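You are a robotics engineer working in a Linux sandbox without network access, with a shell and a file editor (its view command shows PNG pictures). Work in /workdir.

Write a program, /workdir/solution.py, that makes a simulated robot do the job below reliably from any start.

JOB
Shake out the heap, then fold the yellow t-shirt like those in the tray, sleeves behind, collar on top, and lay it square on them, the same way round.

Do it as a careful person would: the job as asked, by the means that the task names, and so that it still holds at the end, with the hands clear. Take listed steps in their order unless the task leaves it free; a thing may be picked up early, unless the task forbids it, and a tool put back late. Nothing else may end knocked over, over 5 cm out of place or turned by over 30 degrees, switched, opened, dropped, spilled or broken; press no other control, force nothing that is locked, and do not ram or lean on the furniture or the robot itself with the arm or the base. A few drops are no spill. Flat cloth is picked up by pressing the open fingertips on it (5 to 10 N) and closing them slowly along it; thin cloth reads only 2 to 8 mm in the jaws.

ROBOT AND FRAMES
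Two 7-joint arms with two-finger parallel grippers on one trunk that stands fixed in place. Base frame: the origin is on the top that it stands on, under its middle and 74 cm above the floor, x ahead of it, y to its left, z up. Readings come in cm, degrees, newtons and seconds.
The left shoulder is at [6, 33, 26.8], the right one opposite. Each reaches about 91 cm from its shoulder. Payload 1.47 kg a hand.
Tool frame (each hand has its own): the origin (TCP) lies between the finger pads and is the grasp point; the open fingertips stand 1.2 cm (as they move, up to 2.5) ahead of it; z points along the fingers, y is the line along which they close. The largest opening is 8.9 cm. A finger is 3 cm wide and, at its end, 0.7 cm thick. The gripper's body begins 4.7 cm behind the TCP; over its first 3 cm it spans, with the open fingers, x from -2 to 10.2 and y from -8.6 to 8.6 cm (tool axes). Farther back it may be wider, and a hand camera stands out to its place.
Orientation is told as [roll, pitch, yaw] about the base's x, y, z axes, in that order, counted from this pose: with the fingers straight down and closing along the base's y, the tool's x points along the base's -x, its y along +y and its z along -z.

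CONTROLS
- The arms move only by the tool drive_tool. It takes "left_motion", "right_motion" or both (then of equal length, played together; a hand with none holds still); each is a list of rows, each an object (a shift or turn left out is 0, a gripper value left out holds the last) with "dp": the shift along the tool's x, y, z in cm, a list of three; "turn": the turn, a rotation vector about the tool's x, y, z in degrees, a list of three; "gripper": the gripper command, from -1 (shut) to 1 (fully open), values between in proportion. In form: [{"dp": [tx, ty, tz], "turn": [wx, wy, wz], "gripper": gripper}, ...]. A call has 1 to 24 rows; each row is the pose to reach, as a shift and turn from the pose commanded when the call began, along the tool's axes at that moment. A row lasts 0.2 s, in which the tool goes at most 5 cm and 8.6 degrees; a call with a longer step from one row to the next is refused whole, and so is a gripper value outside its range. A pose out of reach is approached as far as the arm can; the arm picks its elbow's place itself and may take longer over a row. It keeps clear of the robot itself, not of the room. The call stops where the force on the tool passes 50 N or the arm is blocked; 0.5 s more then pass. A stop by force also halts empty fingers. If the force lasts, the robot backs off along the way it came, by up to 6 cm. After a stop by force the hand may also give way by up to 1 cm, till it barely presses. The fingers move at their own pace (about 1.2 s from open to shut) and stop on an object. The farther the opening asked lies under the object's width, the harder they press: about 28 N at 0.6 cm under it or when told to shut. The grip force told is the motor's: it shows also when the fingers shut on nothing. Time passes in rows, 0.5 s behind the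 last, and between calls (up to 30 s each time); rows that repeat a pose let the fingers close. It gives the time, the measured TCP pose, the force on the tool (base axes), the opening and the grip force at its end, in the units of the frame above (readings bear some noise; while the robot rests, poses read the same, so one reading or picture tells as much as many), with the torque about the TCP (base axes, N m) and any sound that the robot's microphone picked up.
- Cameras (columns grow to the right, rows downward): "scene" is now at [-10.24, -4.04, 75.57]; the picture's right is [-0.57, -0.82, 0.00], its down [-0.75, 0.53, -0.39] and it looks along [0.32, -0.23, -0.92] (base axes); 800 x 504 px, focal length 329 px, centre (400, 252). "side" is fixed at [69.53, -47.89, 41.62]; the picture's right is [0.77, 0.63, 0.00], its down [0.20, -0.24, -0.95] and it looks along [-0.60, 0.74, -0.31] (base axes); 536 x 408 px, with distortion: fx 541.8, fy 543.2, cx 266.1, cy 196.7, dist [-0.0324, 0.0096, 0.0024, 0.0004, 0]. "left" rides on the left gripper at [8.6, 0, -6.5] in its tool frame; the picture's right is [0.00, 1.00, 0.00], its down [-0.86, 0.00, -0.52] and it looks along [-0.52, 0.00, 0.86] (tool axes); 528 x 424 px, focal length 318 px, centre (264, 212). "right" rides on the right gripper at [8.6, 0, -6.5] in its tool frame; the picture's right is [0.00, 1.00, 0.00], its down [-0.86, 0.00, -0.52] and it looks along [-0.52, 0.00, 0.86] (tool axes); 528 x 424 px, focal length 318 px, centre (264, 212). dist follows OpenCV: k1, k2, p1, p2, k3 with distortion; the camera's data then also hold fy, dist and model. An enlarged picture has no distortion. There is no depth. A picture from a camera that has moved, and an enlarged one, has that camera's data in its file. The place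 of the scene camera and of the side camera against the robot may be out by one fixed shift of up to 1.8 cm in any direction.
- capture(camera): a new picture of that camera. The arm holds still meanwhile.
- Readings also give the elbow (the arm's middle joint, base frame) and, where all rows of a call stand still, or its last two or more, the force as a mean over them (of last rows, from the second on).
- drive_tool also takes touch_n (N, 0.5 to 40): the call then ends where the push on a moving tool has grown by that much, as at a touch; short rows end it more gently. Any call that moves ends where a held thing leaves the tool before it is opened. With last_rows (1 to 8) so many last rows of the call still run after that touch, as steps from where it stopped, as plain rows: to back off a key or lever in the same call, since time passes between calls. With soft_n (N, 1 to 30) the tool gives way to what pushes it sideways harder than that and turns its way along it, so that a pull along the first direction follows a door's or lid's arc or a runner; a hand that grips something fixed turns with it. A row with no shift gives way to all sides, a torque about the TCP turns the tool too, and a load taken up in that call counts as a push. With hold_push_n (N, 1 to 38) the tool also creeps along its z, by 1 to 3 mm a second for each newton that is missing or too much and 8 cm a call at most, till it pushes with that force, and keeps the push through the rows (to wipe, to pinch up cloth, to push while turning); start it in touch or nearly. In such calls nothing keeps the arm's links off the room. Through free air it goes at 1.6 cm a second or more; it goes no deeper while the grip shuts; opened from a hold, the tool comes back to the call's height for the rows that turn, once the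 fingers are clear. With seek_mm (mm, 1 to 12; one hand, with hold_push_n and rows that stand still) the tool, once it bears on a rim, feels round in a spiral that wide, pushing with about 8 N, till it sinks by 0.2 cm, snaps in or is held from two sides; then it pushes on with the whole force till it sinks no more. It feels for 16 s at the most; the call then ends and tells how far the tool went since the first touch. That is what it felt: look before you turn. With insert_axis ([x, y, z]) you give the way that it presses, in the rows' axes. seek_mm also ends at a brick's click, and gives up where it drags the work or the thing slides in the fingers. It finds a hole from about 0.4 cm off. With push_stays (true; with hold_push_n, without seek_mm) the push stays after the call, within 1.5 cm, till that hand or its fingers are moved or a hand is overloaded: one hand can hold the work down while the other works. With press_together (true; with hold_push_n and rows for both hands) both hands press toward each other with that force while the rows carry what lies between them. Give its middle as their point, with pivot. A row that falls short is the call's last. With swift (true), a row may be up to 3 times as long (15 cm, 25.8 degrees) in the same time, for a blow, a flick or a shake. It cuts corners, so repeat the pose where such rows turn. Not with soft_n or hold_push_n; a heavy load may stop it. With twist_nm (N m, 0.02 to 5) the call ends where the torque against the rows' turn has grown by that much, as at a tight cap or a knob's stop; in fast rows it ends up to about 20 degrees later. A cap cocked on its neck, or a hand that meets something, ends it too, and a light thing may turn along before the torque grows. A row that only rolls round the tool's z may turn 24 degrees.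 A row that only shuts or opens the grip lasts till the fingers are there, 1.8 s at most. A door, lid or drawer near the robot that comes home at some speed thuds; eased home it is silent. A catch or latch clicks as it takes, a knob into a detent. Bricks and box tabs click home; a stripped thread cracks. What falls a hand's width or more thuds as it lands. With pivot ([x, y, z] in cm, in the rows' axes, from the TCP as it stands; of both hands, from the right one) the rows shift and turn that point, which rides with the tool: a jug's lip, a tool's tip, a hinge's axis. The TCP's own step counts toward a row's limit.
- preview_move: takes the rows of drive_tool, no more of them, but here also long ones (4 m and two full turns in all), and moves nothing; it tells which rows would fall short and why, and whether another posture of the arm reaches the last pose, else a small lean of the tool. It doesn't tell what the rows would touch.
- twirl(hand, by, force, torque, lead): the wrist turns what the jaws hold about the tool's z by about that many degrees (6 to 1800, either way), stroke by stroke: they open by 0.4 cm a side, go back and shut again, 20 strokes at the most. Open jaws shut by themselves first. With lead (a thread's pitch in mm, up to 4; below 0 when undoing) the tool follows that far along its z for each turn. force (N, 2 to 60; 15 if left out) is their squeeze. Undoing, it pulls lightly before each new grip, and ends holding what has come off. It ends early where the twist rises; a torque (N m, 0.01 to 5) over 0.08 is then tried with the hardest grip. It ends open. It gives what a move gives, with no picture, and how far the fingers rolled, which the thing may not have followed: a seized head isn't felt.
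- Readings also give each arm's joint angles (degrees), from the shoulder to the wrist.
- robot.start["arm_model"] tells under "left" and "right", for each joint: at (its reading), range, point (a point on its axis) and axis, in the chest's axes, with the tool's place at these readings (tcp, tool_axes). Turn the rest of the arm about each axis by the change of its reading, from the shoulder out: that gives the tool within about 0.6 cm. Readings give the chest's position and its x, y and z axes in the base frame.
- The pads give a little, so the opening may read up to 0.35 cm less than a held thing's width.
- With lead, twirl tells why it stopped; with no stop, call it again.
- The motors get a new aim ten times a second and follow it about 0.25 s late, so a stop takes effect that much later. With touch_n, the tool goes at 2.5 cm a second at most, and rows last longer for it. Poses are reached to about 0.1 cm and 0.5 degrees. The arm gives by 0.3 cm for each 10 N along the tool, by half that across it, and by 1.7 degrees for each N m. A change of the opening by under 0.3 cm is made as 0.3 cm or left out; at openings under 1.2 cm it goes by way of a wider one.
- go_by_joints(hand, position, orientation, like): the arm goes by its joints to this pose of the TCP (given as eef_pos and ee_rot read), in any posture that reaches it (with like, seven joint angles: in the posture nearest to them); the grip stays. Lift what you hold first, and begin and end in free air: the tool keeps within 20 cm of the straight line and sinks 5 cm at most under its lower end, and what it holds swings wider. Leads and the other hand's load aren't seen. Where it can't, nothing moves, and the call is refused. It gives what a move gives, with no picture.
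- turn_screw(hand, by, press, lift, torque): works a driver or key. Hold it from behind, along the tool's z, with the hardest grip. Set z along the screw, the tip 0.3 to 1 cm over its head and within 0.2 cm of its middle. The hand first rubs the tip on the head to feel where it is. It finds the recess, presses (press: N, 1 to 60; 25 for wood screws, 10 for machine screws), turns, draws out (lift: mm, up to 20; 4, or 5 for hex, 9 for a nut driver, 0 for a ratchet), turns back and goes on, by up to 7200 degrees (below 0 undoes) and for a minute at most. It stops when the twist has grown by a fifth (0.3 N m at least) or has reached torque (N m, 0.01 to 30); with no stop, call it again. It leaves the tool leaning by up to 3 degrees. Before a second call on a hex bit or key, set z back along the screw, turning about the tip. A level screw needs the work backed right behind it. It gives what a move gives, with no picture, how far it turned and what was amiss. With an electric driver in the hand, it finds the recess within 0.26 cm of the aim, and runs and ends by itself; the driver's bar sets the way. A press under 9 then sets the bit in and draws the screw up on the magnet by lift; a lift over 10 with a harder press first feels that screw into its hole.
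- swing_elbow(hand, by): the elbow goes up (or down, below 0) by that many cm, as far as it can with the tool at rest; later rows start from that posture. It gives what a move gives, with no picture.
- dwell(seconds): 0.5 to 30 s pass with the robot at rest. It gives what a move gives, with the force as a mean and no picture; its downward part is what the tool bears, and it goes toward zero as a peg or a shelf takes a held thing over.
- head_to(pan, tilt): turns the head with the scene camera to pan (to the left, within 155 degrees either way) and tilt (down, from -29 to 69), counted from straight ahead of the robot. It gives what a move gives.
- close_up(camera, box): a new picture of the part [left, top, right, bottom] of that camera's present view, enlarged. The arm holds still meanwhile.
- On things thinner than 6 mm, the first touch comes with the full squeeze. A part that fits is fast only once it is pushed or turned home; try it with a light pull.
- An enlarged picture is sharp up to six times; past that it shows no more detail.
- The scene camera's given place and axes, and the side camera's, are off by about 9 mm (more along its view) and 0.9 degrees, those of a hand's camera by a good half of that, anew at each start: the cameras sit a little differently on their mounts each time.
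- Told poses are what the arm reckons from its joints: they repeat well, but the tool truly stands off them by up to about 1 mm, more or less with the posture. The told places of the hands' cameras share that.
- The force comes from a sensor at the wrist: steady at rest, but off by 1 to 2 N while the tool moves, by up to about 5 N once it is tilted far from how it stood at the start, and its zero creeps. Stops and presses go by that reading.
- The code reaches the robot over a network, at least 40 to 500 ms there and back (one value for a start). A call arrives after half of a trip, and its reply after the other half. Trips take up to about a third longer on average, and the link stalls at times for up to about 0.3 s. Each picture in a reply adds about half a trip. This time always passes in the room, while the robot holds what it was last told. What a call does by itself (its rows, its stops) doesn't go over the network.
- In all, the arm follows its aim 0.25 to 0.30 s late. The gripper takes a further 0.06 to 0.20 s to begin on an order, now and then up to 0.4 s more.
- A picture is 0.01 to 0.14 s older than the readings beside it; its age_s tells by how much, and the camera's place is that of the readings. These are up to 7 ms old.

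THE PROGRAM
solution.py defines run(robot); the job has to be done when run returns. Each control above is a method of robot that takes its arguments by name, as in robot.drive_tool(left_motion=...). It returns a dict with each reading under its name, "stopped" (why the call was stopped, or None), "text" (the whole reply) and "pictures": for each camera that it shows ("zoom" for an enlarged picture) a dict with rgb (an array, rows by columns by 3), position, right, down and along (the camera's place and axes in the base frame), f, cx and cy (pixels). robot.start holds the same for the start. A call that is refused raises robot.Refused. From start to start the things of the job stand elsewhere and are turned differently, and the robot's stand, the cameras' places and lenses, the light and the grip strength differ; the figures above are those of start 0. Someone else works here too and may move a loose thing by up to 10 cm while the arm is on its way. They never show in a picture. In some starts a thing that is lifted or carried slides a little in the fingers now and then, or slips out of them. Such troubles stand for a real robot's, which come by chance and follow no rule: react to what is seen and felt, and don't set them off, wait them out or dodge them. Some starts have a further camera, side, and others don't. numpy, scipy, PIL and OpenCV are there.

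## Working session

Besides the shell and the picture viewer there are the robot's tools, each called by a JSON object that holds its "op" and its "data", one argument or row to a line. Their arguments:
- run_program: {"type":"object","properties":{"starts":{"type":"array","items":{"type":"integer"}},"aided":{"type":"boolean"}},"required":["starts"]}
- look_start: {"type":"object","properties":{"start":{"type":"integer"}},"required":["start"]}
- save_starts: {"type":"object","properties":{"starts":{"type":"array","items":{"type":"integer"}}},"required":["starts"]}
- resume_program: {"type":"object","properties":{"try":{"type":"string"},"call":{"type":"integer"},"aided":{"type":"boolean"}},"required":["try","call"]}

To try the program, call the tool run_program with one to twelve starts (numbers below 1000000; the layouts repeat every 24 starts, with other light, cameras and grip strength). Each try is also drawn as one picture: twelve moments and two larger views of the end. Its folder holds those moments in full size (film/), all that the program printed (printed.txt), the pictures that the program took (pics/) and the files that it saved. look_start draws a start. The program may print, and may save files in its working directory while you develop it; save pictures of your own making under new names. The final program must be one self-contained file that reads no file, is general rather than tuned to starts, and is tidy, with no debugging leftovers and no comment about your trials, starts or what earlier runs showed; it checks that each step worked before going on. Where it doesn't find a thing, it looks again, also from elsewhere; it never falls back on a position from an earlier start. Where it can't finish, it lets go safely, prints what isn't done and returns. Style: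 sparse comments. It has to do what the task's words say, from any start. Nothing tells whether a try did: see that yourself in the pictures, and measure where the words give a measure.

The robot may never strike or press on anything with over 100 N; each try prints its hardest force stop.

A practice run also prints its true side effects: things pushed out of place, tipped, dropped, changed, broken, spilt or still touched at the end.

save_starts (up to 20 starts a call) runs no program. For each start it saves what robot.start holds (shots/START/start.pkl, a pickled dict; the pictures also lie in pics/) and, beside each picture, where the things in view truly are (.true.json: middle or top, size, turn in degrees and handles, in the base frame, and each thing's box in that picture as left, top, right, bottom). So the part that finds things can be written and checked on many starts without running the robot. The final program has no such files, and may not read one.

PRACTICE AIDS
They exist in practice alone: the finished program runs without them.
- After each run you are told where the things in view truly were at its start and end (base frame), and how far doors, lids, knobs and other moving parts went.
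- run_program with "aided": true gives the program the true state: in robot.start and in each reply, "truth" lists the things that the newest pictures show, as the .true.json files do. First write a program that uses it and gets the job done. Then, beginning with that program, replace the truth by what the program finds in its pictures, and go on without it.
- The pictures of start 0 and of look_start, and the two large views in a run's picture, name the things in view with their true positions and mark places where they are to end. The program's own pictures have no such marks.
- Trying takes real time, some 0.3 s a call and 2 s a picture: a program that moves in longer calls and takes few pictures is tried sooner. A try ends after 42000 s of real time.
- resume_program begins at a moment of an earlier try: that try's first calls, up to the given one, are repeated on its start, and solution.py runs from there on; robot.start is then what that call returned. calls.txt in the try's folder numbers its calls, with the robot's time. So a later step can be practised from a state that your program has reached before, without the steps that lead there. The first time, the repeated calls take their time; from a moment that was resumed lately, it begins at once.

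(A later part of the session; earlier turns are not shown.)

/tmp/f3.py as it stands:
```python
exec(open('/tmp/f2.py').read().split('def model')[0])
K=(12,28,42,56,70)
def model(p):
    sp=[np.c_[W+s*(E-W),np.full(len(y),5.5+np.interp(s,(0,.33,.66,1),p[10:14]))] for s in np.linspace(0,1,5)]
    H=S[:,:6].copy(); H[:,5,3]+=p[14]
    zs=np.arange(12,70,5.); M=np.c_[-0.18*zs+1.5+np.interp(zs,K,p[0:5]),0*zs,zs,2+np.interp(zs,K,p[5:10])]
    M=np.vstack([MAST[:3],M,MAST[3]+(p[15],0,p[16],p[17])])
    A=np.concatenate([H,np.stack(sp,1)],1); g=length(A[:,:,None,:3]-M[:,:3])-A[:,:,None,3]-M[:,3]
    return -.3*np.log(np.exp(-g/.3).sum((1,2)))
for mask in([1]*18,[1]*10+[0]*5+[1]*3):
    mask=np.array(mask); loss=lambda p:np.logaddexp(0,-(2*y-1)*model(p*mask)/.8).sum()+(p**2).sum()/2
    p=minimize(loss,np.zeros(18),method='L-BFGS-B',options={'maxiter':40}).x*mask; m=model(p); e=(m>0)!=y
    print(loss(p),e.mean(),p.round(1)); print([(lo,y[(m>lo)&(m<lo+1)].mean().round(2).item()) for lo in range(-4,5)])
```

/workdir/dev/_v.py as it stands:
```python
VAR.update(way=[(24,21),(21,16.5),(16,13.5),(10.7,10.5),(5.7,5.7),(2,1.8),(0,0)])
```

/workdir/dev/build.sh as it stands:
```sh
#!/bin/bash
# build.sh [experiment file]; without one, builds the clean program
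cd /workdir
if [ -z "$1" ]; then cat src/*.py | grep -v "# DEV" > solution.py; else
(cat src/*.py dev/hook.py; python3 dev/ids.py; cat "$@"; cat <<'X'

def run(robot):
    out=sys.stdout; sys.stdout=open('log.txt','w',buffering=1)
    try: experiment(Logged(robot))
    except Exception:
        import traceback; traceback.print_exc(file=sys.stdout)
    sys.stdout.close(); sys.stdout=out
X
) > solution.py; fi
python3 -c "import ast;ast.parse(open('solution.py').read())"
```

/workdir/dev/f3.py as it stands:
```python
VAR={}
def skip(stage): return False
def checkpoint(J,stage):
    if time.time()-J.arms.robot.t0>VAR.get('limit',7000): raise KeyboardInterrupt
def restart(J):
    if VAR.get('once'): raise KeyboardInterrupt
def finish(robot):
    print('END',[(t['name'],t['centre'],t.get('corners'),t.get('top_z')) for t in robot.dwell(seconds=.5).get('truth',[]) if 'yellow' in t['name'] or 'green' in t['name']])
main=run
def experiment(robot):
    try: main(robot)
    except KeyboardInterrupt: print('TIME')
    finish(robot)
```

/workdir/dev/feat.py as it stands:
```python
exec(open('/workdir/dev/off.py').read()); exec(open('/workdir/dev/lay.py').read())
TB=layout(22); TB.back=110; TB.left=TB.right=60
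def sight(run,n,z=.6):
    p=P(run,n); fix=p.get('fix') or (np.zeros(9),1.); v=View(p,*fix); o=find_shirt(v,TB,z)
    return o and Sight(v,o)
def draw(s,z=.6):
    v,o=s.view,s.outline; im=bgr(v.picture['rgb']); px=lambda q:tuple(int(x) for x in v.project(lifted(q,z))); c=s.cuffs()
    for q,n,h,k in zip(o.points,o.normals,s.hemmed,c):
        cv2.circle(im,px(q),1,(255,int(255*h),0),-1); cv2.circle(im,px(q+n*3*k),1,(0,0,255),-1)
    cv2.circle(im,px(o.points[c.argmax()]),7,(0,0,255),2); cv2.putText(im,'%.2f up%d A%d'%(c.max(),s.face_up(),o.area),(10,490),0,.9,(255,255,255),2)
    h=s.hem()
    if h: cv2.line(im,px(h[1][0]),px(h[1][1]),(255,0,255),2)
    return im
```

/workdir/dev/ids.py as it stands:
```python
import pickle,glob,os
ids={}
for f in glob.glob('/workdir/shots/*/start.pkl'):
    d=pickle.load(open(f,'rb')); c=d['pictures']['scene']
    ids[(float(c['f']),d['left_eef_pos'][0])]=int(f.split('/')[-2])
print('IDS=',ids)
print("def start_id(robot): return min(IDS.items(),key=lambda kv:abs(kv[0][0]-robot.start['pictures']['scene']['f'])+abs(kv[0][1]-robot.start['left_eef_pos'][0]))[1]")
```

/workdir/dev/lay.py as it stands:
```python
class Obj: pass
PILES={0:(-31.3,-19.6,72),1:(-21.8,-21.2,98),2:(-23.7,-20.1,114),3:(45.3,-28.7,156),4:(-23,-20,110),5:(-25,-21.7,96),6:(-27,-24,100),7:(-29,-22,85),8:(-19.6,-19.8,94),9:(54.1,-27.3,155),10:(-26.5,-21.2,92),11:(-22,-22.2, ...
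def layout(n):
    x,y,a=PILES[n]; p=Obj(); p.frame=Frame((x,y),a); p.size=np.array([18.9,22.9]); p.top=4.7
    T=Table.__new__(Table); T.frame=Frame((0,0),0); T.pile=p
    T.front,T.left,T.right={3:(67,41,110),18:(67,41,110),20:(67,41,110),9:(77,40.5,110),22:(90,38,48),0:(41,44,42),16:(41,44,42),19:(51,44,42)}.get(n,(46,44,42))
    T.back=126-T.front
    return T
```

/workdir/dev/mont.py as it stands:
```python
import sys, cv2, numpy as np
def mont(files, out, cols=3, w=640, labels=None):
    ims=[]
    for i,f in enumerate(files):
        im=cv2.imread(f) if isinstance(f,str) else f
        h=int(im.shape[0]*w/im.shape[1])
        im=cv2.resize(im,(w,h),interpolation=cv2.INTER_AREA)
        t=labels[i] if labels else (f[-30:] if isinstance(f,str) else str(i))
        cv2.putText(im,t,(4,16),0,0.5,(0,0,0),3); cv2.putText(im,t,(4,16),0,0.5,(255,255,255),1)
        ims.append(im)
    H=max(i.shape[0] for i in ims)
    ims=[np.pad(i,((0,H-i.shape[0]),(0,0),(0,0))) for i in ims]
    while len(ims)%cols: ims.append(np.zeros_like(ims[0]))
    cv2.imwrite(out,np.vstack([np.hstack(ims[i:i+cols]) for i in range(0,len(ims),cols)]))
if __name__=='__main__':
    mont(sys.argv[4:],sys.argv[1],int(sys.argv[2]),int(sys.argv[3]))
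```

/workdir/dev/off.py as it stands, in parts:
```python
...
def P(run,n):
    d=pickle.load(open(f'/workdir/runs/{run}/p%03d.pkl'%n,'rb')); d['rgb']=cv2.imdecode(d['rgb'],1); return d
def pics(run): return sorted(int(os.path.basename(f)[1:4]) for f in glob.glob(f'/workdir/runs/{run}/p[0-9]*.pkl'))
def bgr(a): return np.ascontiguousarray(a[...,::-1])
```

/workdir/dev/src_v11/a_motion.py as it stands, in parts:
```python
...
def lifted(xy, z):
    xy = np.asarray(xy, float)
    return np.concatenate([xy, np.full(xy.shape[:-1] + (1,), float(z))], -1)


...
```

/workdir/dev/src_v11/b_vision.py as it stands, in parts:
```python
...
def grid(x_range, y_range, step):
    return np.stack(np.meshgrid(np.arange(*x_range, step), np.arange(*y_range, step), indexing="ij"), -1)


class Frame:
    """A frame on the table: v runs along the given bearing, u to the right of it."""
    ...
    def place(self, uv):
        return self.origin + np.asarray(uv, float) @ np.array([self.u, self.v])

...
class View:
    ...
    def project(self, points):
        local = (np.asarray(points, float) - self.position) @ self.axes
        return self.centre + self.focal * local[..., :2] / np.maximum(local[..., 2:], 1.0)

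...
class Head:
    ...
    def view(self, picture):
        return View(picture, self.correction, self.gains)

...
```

View /workdir/view/a.jpg

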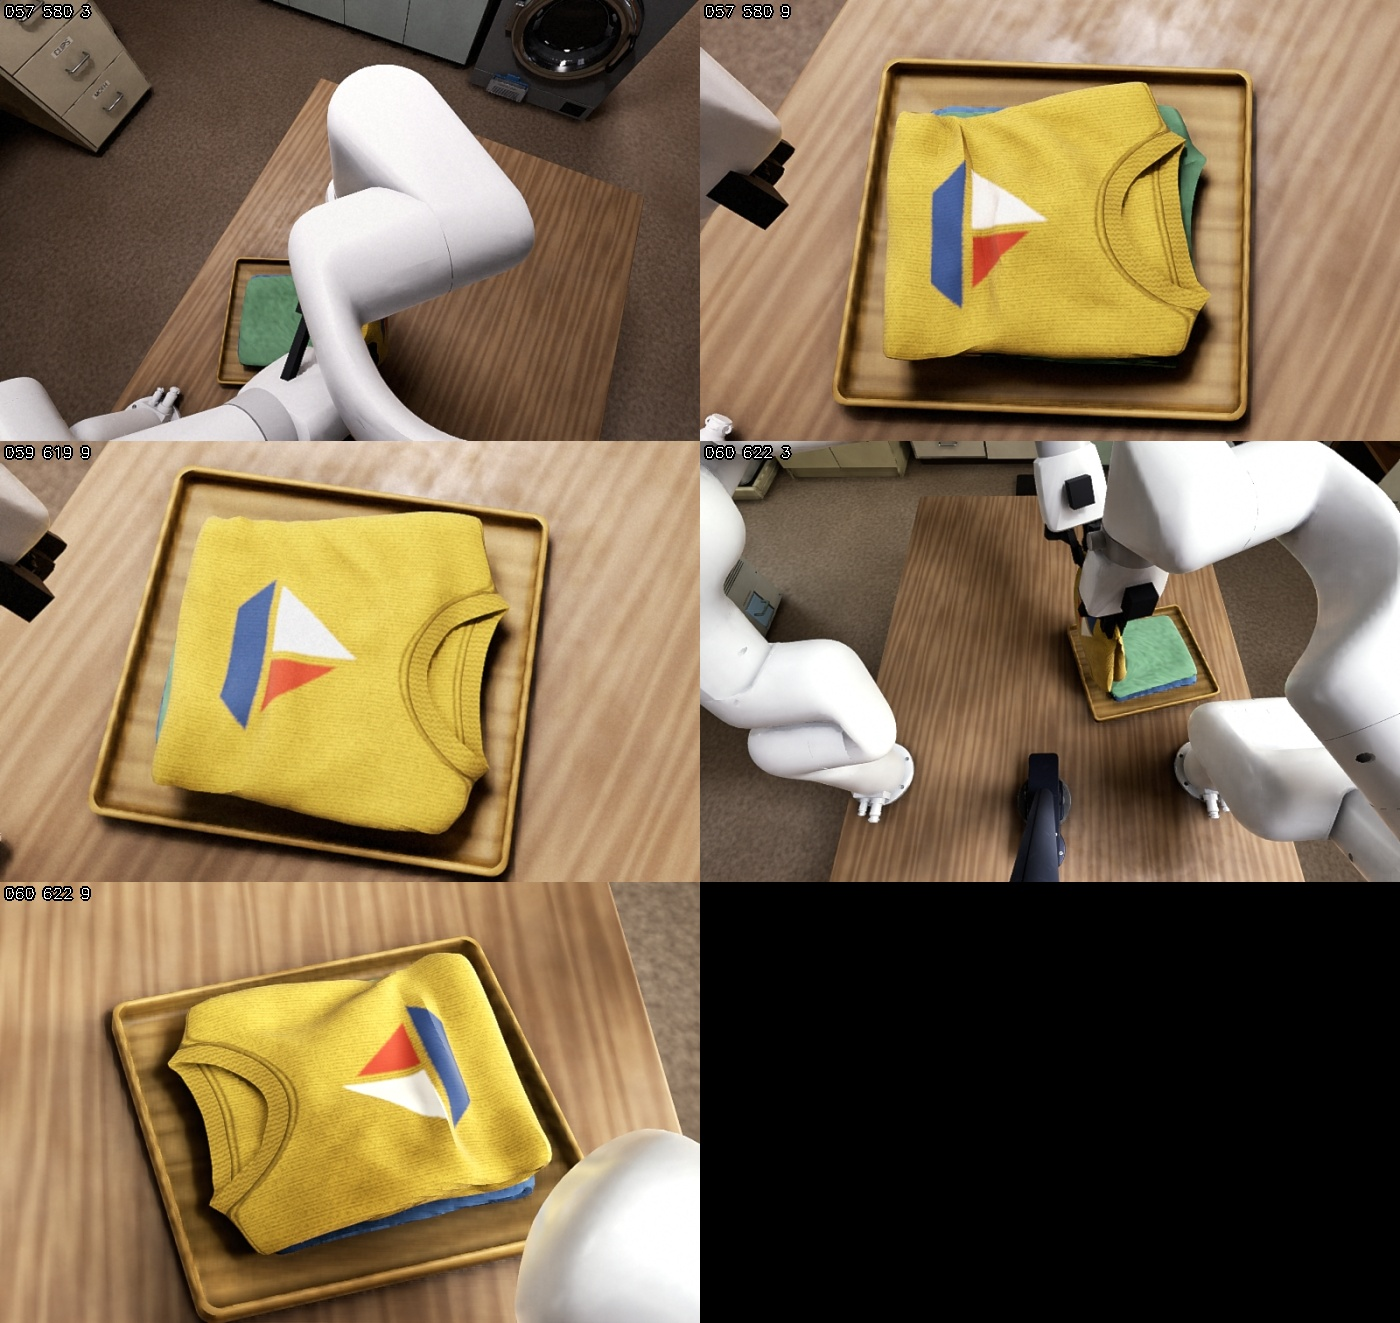

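```bash
cd /workdir; cat dev/end.py; cat dev/off.py; cat dev/zz.py; for r in 057_start580 059_start619 060_start622; do cat runs/$r/log.txt | cut -c1-600; done; tail -22 runs/053_start622/calls.txt | cut -c1-150
```

```text
# end.py RUNPREFIX : rectified end views of clean runs
exec(open('/workdir/dev/feat.py').read())
import json,re
np.set_printoptions(precision=1,suppress=True)
def load(f):
    d={k:np.array(v) if isinstance(v,list) else v for k,v in json.load(open(f[:-4]+'.json')).items()}; d['rgb']=cv2.imread(f)[...,::-1]; return d
ims=[]
for pre in sys.argv[1:]:
  for d in sorted(glob.glob('/workdir/runs/'+pre+'*'),key=lambda x:int(x.split('start')[1])):
    r=os.path.basename(d); fs=sorted(glob.glob(d+'/pics/*.png'),key=lambda f:int(os.path.basename(f).split('_')[0]))
    sc=[f for f in fs if 'scene' in f and os.path.exists(f[:-4]+'.json')]
    H=Head(None); H.wide=load([f for f in sc if abs(load(f)['right'][1]+1)<.01 and abs(load(f)['along'][2]+.883)<.01][0]); H.balance_white()
    zs=[f for f in fs if 'zoom' in f]; pile=None
    for f in zs[::-1]:
        pile=find_pile(H.view(load(f)))
        if pile: break
    pile.size+=.8
    last=zs[-1] if int(os.path.basename(zs[-1]).split('_')[0])>=int(os.path.basename(fs[-1]).split('_')[0]) else [f for f in sc if load(f)['along'][1]<0 and load(f)['along'][0]<0][-1]
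    v=H.view(load(last)); o=find_shirt(v,TB,PILE_TOP+2); q=Sight(v,o).on_pile(pile); L=pile.frame.local(q.outline.points)
    print(r,'edges',(np.array([-L.min(0),L.max(0)])-pile.size/2).ravel(),'skew %.1f'%wrap(q.frame.angle-pile.frame.angle),'size',q.size,'pile',pile.size,'fill %.2f jut %.1f'%(q.fill,q.jut()))
    g=pile.frame.place(grid((-16,16),(-17,17),0.08)[:,::-1].transpose(1,0,2)); px=v.project(lifted(g,6.2)).astype(np.float32)
    im=cv2.remap(np.ascontiguousarray(v.picture['rgb'][...,::-1]),px[...,0],px[...,1],1); w,h=pile.size/.16; cx,cy=200,212
    cv2.rectangle(im,(int(cx-w),int(cy-h)),(int(cx+w),int(cy+h)),(255,0,0),1); cv2.putText(im,r[9:]+' %.1f %.2f'%(q.jut(),q.fill),(2,16),0,.6,(255,255,255),2); ims.append(im)
while len(ims)%4: ims.append(ims[0]*0)
cv2.imwrite('/workdir/view/a.jpg',np.vstack([np.hstack(ims[i:i+4]) for i in range(0,len(ims),4)]))
import glob, pickle, sys, os
sys.path.insert(0,'/workdir/dev')
for _f in sorted(glob.glob('/workdir/src/*.py')): exec(compile(open(_f).read(),_f,'exec'))
from mont import mont
np.set_printoptions(suppress=True, precision=2, linewidth=200)
def P(run,n):
    d=pickle.load(open(f'/workdir/runs/{run}/p%03d.pkl'%n,'rb')); d['rgb']=cv2.imdecode(d['rgb'],1); return d
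def pics(run): return sorted(int(os.path.basename(f)[1:4]) for f in glob.glob(f'/workdir/runs/{run}/p[0-9]*.pkl'))
def bgr(a): return np.ascontiguousarray(a[...,::-1])
# zz.py cols w RUN:a:b ... : zoom pictures a..b (python slice) of clean runs
import sys,glob,os; sys.path.insert(0,'/workdir/dev')
from mont import mont
fs=[]
for a in sys.argv[3:]:
    r,i,j=a.split(':'); z=sorted(glob.glob(f'/workdir/runs/{r}/pics/*zoom.png'),key=lambda f:int(os.path.basename(f).split('_')[0])); fs+=z[int(i) if i else None:int(j) if j else None]
mont(fs,'/workdir/view/a.jpg',int(sys.argv[1]),int(sys.argv[2]),[f.split('/')[3][9:]+' '+os.path.basename(f)[:3] for f in fs])
#1 dwell [] {'seconds': 0.5} T18 t 318.0  
goal [-20.8 -23.5] -65.12215781322706 13.324774722554814 [array([-23.4,  -2.1,  29.3, 204.8,  36.6, -20.9,   0. ]), array([ -35.5,   -7.7,   29.5, -155.1,    0.1,    0. ,    0. ])]
#2 head_to [] {'pan': -155.0, 'tilt': 69.0} T116 t 322.9  
#3 capture [] {'camera': 'scene'} T126 t None  
#4 preview_move [7] {} T141 t None  every row is in reach
#5 drive_tool [19] {} T269 t 328.8  
     l [-28.59, -24.87, 8.36] [-33.2, -27.1, 25.0] [1.1, 2.7, 1.4] 0.8 25.0 [142  61 -16  56 -28  76 -21]
     r [-14.54, -20.28, 9.03] [-3.0, 8.3, 24.7] [-1.2, 1.1, 1.8] 0.72 23.9 [162 -38 -26 173 -10  41 -56]
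     T [[[-31.4, -12.2, 5.2], [-25.6, -8.7, 5.7], [-23.8, -14.0, 6.0], [-24.3, -18.6, 5.1]], [-28.3, -8.8, 4.9], 0.22, 9.5]
#6 preview_move [5] {} T282 t None  every row is in reach
#7 drive_tool [12] {} T355 t 332.7  
     l [-27.0, -26.57, 19.87] [-59.6, -8.9, 24.9] [1.9, 1.1, -0.6] 2.72 0.1 [157  39 -32  91 -54  49   9]
     r [-13.49, -23.36, 20.08] [0.2, 0.1, 24.8] [0.4, 0.5, 0.8] 2.64 0.1 [156 -55  -2 163  -2  72 -49]
     T [[[-31.4, -12.2, 5.2], [-25.6, -8.6, 5.6], [-23.9, -13.9, 5.9], [-24.3, -18.5, 5.2]], [-28.3, -8.7, 4.8], 0.25, 8.8]
#8 drive_tool [10] {'swift': True} T358 t 336.4  
     l [-19.98, 27.0, 33.96] [0.0, 0.1, 12.9] [-0.3, 0.5, -1.0] 3.04 0.0 [152 -42  10 134   6  88  -8]
     r [-20.05, -26.84, 33.96] [-0.2, -0.2, -13.0] [0.6, 0.6, 0.7] 2.92 0.0 [148 -42  12 133   8  89 -10]
#9 close_up [] {'camera': 'scene', 'box': [192, 270, 483, 453]} T359 t None  
#10 dwell [] {'seconds': 0.5} T361 t 338.5  
END [('yellow t-shirt', [-23.2, -18.5, 6.1], [-28.3, -8.7, 4.8], [[-20.3, -5.0, 5.1], [-35.8, -15.1, 7.0], [-26.5, -29.8, 7.8], [-11.8, -22.4, 5.7]], 8.8), ('folded green t-shirt', [-23.9, -16.9, 3.6], None, None, None)]
#1 dwell [] {'seconds': 0.5} T12 t 272.0  
goal [-20.4 -23.1] -69.35049956507868 14.494735341967214 [array([-20.9,  -1.3,  29.5, 200.1,  36.4, -20.9,   0. ]), array([ -34.4,   -6.4,   29.5, -160.5,    0.2,    0.2,    0. ])]
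#2 head_to [] {'pan': -155.0, 'tilt': 69.0} T56 t 276.8  
#3 capture [] {'camera': 'scene'} T59 t None  
#4 preview_move [7] {} T61 t None  every row is in reach
#5 drive_tool [22] {} T125 t 282.3  
     l [-28.69, -24.13, 8.44] [-30.7, -30.3, 19.8] [0.3, 1.8, 2.9] 0.7 24.6 [143  60 -17  57 -27  76 -26]
     r [-13.83, -20.5, 8.99] [0.3, 0.2, 20.0] [-2.5, 1.0, 1.0] 0.74 24.3 [146 -37   2 174   2  43 -53]
     T [[[-31.4, -10.6, 5.4], [-21.4, -6.0, 5.4], [-19.6, -10.9, 5.7], [-24.0, -12.4, 5.2]], [-25.9, -6.5, 4.8], 0.25, 9.3]
#6 preview_move [5] {} T127 t None  every row is in reach
#7 drive_tool [14] {} T160 t 286.4  
     l [-27.3, -25.97, 19.93] [-58.4, -17.2, 19.7] [0.2, -0.5, 0.5] 2.57 0.1 [162  40 -39  92 -49  47  -3]
     r [-12.69, -23.33, 19.92] [-0.3, -0.1, 19.9] [-0.2, -0.4, -1.1] 2.65 0.0 [149 -56   3 164   3  73 -50]
     T [[[-31.4, -10.6, 5.3], [-21.5, -6.0, 5.3], [-19.6, -10.9, 5.7], [-24.0, -12.4, 5.1]], [-26.0, -6.4, 4.8], 0.28, 8.3]
#8 drive_tool [10] {'swift': True} T162 t 289.0  
     l [-20.05, 27.03, 34.0] [-0.5, 0.1, 13.1] [0.4, 0.5, 0.3] 2.85 0.1 [153 -42   9 134   6  88  -7]
     r [-20.1, -27.02, 34.0] [0.2, -0.1, -12.9] [-0.2, 0.3, -1.2] 2.96 0.1 [142 -44  16 133  11  89 -14]
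#9 close_up [] {'camera': 'scene', 'box': [230, 273, 469, 423]} T163 t None  
#10 dwell [] {'seconds': 0.5} T164 t 290.4  
END [('yellow t-shirt', [-22.6, -16.7, 6.0], [-26.0, -6.4, 4.8], [[-17.4, -4.1, 5.3], [-36.0, -11.8, 5.6], [-27.7, -28.6, 6.5], [-11.1, -22.7, 6.3]], 8.3), ('folded green t-shirt', [-22.9, -16.7, 3.6], None, None, None)]
#1 dwell [] {'seconds': 0.5} T25 t 235.2  
goal [ 32.7 -29.1] -76.5386363290738 13.665810694856768 [array([34.6, -7.5, 29.5, 14.9, 24.5, 13.8,  0. ]), array([ 21.3, -10.7,  29.6,  14.3,   0.2,   0.7,   0. ])]
#2 head_to [] {'pan': 0.0, 'tilt': 62.0} T54 t 236.3  
#3 capture [] {'camera': 'scene'} T57 t None  
#4 preview_move [7] {} T62 t None  every row is in reach
#5 drive_tool [19] {} T192 t 241.2  
     l [40.22, -26.69, 8.66] [7.1, -27.2, -165.3] [-0.3, 0.5, 1.8] 0.8 24.6 [33 64 39 55 -7 70 72]
     r [25.97, -29.9, 8.88] [8.0, -2.4, -165.8] [0.7, 1.5, 2.7] 0.72 24.7 [ -6 -48  30 177  18  51 -11]
     T [[[23.8, -14.7, 5.5], [32.1, -14.5, 5.7], [27.1, -19.9, 6.2], [23.4, -19.9, 6.5]], [28.5, -11.9, 4.9], 0.24, 9.5]
#6 preview_move [5] {} T196 t None  every row is in reach
#7 drive_tool [10] {} T256 t 244.7  
     l [40.8, -28.77, 19.54] [28.3, -32.3, -165.5] [0.7, 0.0, 0.6] 2.68 0.1 [17 51 52 78  2 48 72]
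     r [26.59, -33.16, 20.17] [0.5, -0.1, -165.6] [0.3, 0.0, 0.2] 2.64 0.1 [-15 -59  13 164  11  75 -26]
     T [[[23.9, -14.6, 5.2], [32.0, -14.4, 5.5], [27.1, -19.9, 6.2], [23.3, -19.8, 6.5]], [28.5, -11.7, 4.8], 0.27, 8.4]
#8 drive_tool [14] {'swift': True} T260 t 248.3  
     l [29.69, 49.89, 23.93] [0.2, 0.1, -144.6] [0.2, -0.3, 0.5] 3.0 0.1 [-64 -40  23 147  16  72 -16]
     r [29.97, -50.02, 24.04] [0.1, 0.1, 144.5] [0.4, 0.2, 0.6] 2.92 0.0 [-42 -36   5 147   3  69  -3]
#9 close_up [] {'camera': 'scene', 'box': [381, 168, 625, 322]} T261 t None  
#10 dwell [] {'seconds': 0.5} T262 t 249.6  
END [('yellow t-shirt', [30.6, -23.0, 6.2], [28.5, -11.7, 4.8], [[37.7, -10.9, 5.2], [19.2, -14.7, 4.8], [25.0, -33.7, 6.7], [40.6, -30.4, 7.0]], 8.4), ('folded green t-shirt', [31.4, -22.1, 3.6], None, None, None)]
173 240.5 s drive_tool
174 243.9 s drive_tool
175 244.0 s preview_move
176 248.2 s drive_tool
177 249.3 s drive_tool
178 251.9 s drive_tool
179 253.8 s drive_tool
180 253.9 s preview_move
181 255.9 s drive_tool
182 256.9 s drive_tool
183 259.7 s drive_tool
184 261.0 s drive_tool
185 261.1 s preview_move
186 263.0 s drive_tool
187 264.1 s drive_tool
188 267.1 s drive_tool
189 268.3 s drive_tool
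190 271.8 s drive_tool
191 273.3 s go_by_joints
192 273.4 s capture
193 273.6 s close_up
194 275.0 s dwell
```

```bash
cd /workdir; cat > dev/x11.py <<'E'
# x11.py RUNDIR:x:y:turn ... : rectified last zoom of dev runs against the true pile
exec(open('/workdir/dev/feat.py').read())
ims=[]
for a in sys.argv[1:]:
    r,x,y,t=a.split(':'); fr=Frame((float(x),float(y)),float(t)+90)
    p=[P(r,n) for n in pics(r)]; p=[q for q in p if abs(q['f']-329)>60 or q['rgb'].shape[1]!=800][-1]
    H=Head(None); v=H.view(p)
    g=fr.place(grid((-16,16),(-17,17),0.08)[:,::-1].transpose(1,0,2)); px=v.project(lifted(g,6.2)).astype(np.float32)
    im=cv2.remap(bgr(p['rgb']),px[...,0],px[...,1],1); cv2.putText(im,r,(2,16),0,.6,(255,255,255),2); ims.append(im)
cv2.imwrite('/workdir/view/b.jpg',np.hstack(ims))
E
python3 dev/x11.py 057_start580:-23.9:-16.9:24 059_start619:-22.9:-16.7:19 060_start622:31.4:-22.1:14; python3 dev/end.py 053_start580 055_start619 053_start622 | grep -v ^packet; python3 -c "
import cv2,numpy as np
a=cv2.imread('view/a.jpg')[:,:1200]; b=cv2.imread('view/b.jpg'); cv2.imwrite('view/a.jpg',np.vstack([a,b]))"
```

```text
053_start580 edges [ 0.8  1.  -0.6 -1.8] skew 5.9 size [18.1 20.7] pile [18.5 22.2] fill 0.87 jut 1.0
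055_start619 edges [ 1.7  0.5 -0.4  0.5] skew 6.3 size [19.5 24.4] pile [18.8 22.8] fill 0.84 jut 0.7
053_start622 edges [ 1.1  0.2 -0.3  0.6] skew -1.1 size [19.8 23.9] pile [19.  23.3] fill 0.82 jut 1.2
```

View /workdir/view/a.jpg

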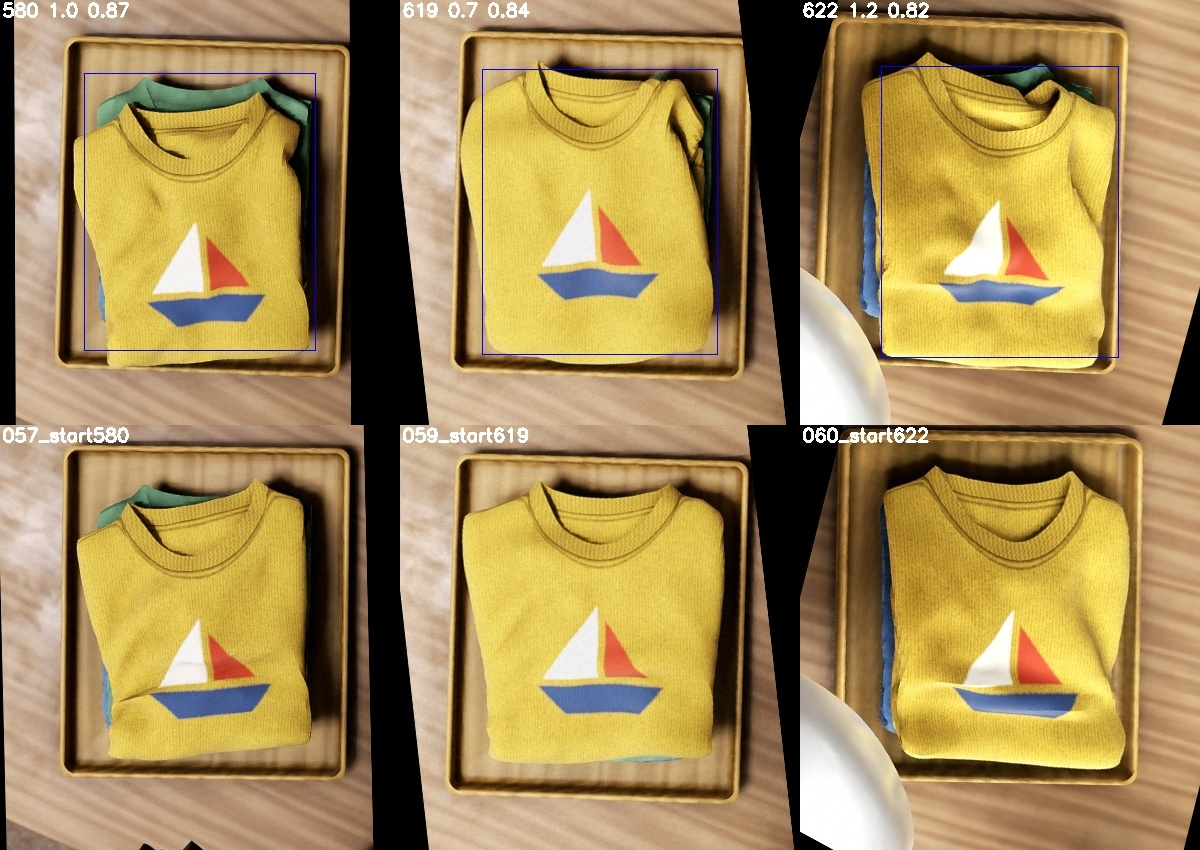

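```bash
cd /workdir; echo 'VAR.update(way=[(24,21),(21,16.5),(16,13.8),(10.2,11.2),(5.5,6),(2,1.8),(0,0)])' > dev/_v.py; dev/build.sh dev/e13.py dev/_v.py
```

```text
(no output)
```

{"op": "resume_program", "data": {
  "try": "053_start622",
  "call": 170,
  "aided": true
}}

```text
start 622: the program ran to its end; ended at 249 s after 10 calls; force stops 0; side effects: none; picture: runs/061_start622/film.png
truly, at the start (base frame, cm): yellow t-shirt middle [59.1, -20.7, 3.2], its own corners (two of the hem, then the upper outer ends) [[59.5, -28.6, 0.1], [58.6, -21.4, 0.1], [68.9, -15.8, 0.1], [51.4, -26.2, 0.1]], the middle of its top edge [61.3, -12.3, 0.5], 20% lying open; folded green t-shirt middle [31.4, -22.1, 3.6], turned 14.0 degrees; folded blue t-shirt middle [30.5, -22.2, 1.5], turned 11.0 degrees; clothes tray middle [31.2, -22.4, 1.3], turned -78.0 degrees
truly, at the end (base frame, cm): yellow t-shirt middle [30.7, -23.0, 6.2], its own corners (two of the hem, then the upper outer ends) [[23.6, -14.6, 5.5], [32.9, -14.6, 5.4], [27.1, -20.0, 6.1], [23.2, -19.8, 6.5]], the middle of its top edge [28.5, -11.6, 4.8], 27% lying open; folded green t-shirt middle [31.4, -22.1, 3.6], turned 14.0 degrees; folded blue t-shirt middle [30.5, -22.2, 1.5], turned 11.0 degrees; clothes tray middle [31.2, -22.4, 1.3], turned -78.0 degrees
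```

{"op": "resume_program", "data": {
  "try": "055_start619",
  "call": 183,
  "aided": true
}}

```text
start 619: the program ran to its end; ended at 291 s after 10 calls; force stops 0; side effects: none; picture: runs/062_start619/film.png
truly, at the start (base frame, cm): yellow t-shirt middle [19.1, -15.7, 3.2], its own corners (two of the hem, then the upper outer ends) [[19.5, -23.6, 0.1], [18.6, -16.4, 0.1], [28.9, -10.8, 0.1], [11.4, -21.2, 0.1]], the middle of its top edge [21.3, -7.3, 0.5], 20% lying open
truly, at the end (base frame, cm): yellow t-shirt middle [-22.6, -16.7, 6.1], its own corners (two of the hem, then the upper outer ends) [[-31.4, -10.4, 5.4], [-21.6, -6.1, 5.6], [-19.5, -10.8, 5.6], [-23.9, -12.1, 5.2]], the middle of its top edge [-26.1, -6.5, 4.8], 29% lying open; folded green t-shirt middle [-22.9, -16.7, 3.6], turned 19.0 degrees; folded blue t-shirt middle [-23.4, -16.9, 1.5], turned 17.0 degrees; clothes tray middle [-23.1, -17.1, 1.3], turned -72.0 degrees
```

```bash
cd /workdir; python3 dev/x11.py 060_start622:31.4:-22.1:14 061_start622:31.4:-22.1:14 059_start619:-22.9:-16.7:19 062_start619:-22.9:-16.7:19; tail -1 runs/061*/log.txt runs/062*/log.txt
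```

```text
tail: option used in invalid context -- 1
```

View /workdir/view/b.jpg

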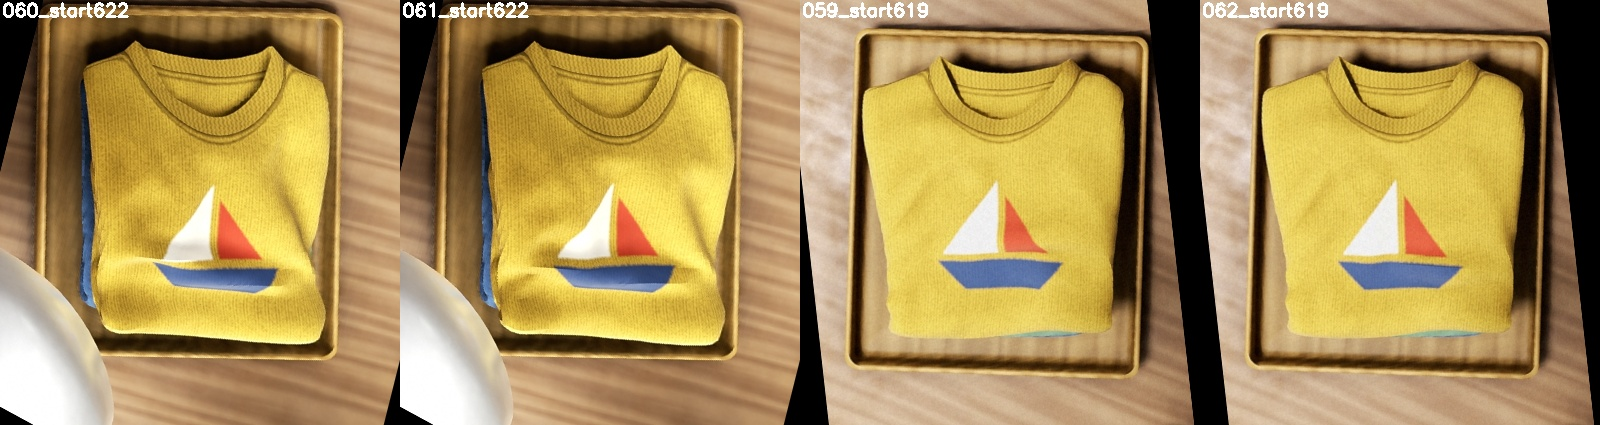

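```bash
cd /workdir; cat dev/mock.py; cat dev/ed.py; ls dev | tr '\n' ' '; ls shots | tr '\n' ' '
```

```text
# smoke test: kinematic robot, synthetic outlines for the folding stages
exec(open('/workdir/dev/feat.py').read()); exec(open('/workdir/dev/f3.py').read())
import time
def checkpoint(J,s): pass
class Mock:
    class Refused(Exception): pass
    def __init__(s):
        s.st=pickle.load(open('/workdir/shots/7/start.pkl','rb')); s.start=dict(s.st); s.pan=0; s.n=0; s.h={h:180*-SIDE[h] for h in HANDS}
    def r(s): return dict(s.st,text='',stopped=None)
    def set(s,h,p,A):
        s.st[h+'_eef_pos']=p; s.st[h+'_ee_rot']=Rotation.from_matrix(A@TOOL_DOWN).as_euler('xyz',degrees=True); s.h[h]+=wrap(bearing(A[:,0])-s.h[h])
        s.st[h+'_joint angles']=[0]*6+[SIDE[h]*(s.h[h]-azimuth(h,p))]
    def drive_tool(s,**k):
        s.n+=1
        for h in HANDS:
            if h+'_motion' in k:
                A=Rotation.from_euler('xyz',s.st[h+'_ee_rot'],degrees=True).as_matrix()@TOOL_DOWN; p=np.array(s.st[h+'_eef_pos']); m=k[h+'_motion']; assert len(m)<=24
                d=np.diff([[0,0,0]]+[r['dp'] for r in m],axis=0); R=Rotation.from_rotvec([[0,0,0]]+[r['turn'] for r in m],degrees=True); f=3 if k.get('swift') else 1
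                assert length(d).max()<5*f and np.degrees((R[:-1].inv()*R[1:]).magnitude()).max()<8.6*f
                for r in m[:1] if k.get('touch_n',9)<5 else m: s.set(h,p+A@r['dp'],A@Rotation.from_rotvec(r['turn'],degrees=True).as_matrix()); s.st[h+'_width']=max((r['gripper']+1)*4.45,.7)
        return dict(s.r(),stopped='slip' if s.n in FAIL or k.get('touch_n',9)<5 else None)
    def head_to(s,pan,tilt): s.pan=pan; return s.r()
    def capture(s,camera): return {'pictures':{'scene':P('024_start7',{0:26,155:74,-155:21}[s.pan])}}
    def close_up(s,camera,box): return {'pictures':{'zoom':P('024_start7',{0:27,155:75,-155:22}[s.pan])}}
    def __getattr__(s,n): return lambda **k:s.r()
FAIL=[int(x) for x in sys.argv[1:]]
seq=[27,38,48,62,62]
def see(J,z=.6,near=None):
    if seq: return sight('024_start7',seq.pop(0))
    v=sight('024_start7',75).view; see.n+=1; M=SHIRT.copy()
    if see.n>3: M[:,0]=np.maximum(M[:,0],-9.6)
    if see.n>4: M[:,0]=np.minimum(M[:,0],9.6)
    if see.n>6: M[:,1]=np.maximum(M[:,1],21)
    return Sight(v,Outline((J.table.pile.frame.moved(-32.5) if z>3 else J.shirt or J.spreading).place(M)))
see.n=0; Job.see=see; Sight.has_moved=lambda *a:False; Head.sight_fingertips=lambda *a:None; Head.misses=lambda *a:[0]
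VAR.update(hemv=7); t=time.time(); main(Mock()); print(time.time()-t)
def sub(f,*pairs):
    p='/workdir/src/'+{'a':'a_motion','b':'b_vision','c':'c_moves','d':'d_job'}[f]+'.py'; s=open(p).read()
    for a,b in zip(pairs[::2],pairs[1::2]):
        if isinstance(a,tuple):
            i=s.index(a[0]); j=s.index(a[1],i+1); s=s[:i]+b+s[j:]
        else:
            assert s.count(a)==1,(s.count(a),a); s=s.replace(a,b)
    open(p,'w').write(s)
_rs.py _v.py _v_forced.py base0.py blk.py build.sh cal.py cl.py ds.pkl ds.py e1.py e10.py e11.py e12.py e13.py e2.py e3.py e4.py e5.py e6.py e7.py e8.py e9.py ed.py end.py ev.sh f1.py f2.py f3.py fc.py feat.py fitmast.py fk.py fl.py fl2.py ft.py ft10.py ft2.py ft3.py ft4.py ft5.py ft6.py ft7.py ft8.py ft9.py gm.py hc.py hc2.py hf.py hm.py hook.py ids.py iv.py jut.py lay.py log.sh mock.py mont.py off.py pk.py plan.py plan2.py plan3.py plan4.py plan5.py pn.py prim.py rs.py rv.py s3.py s4.py s5.py se.py sh.py show.py sl.py sl2.py so.py so2.py src_v0 src_v1 src_v10 src_v11 src_v2 src_v3 src_v4 src_v5 src_v6 src_v7 src_v8 src_v9 src_v9b src_x45 st.py t1.py tr.py x1.py x10.py x11.py x2.py x3.py x4.py x5.py x6.py x7.py x8.py x9.py zs.py zz.py 0 1 10 11 12 121 13 14 145 15 16 169 17 18 19 193 2 20 21 217 22 23 241 25 265 3 33 4 432 433 434 436 437 439 440 445 447 451 453 455 456 457 458 460 461 463 464 469 471 475 477 479 480 481 482 484 485 487 488 49 493 497 499 5 502 503 57 6 7 73 8 81 9 97 
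```

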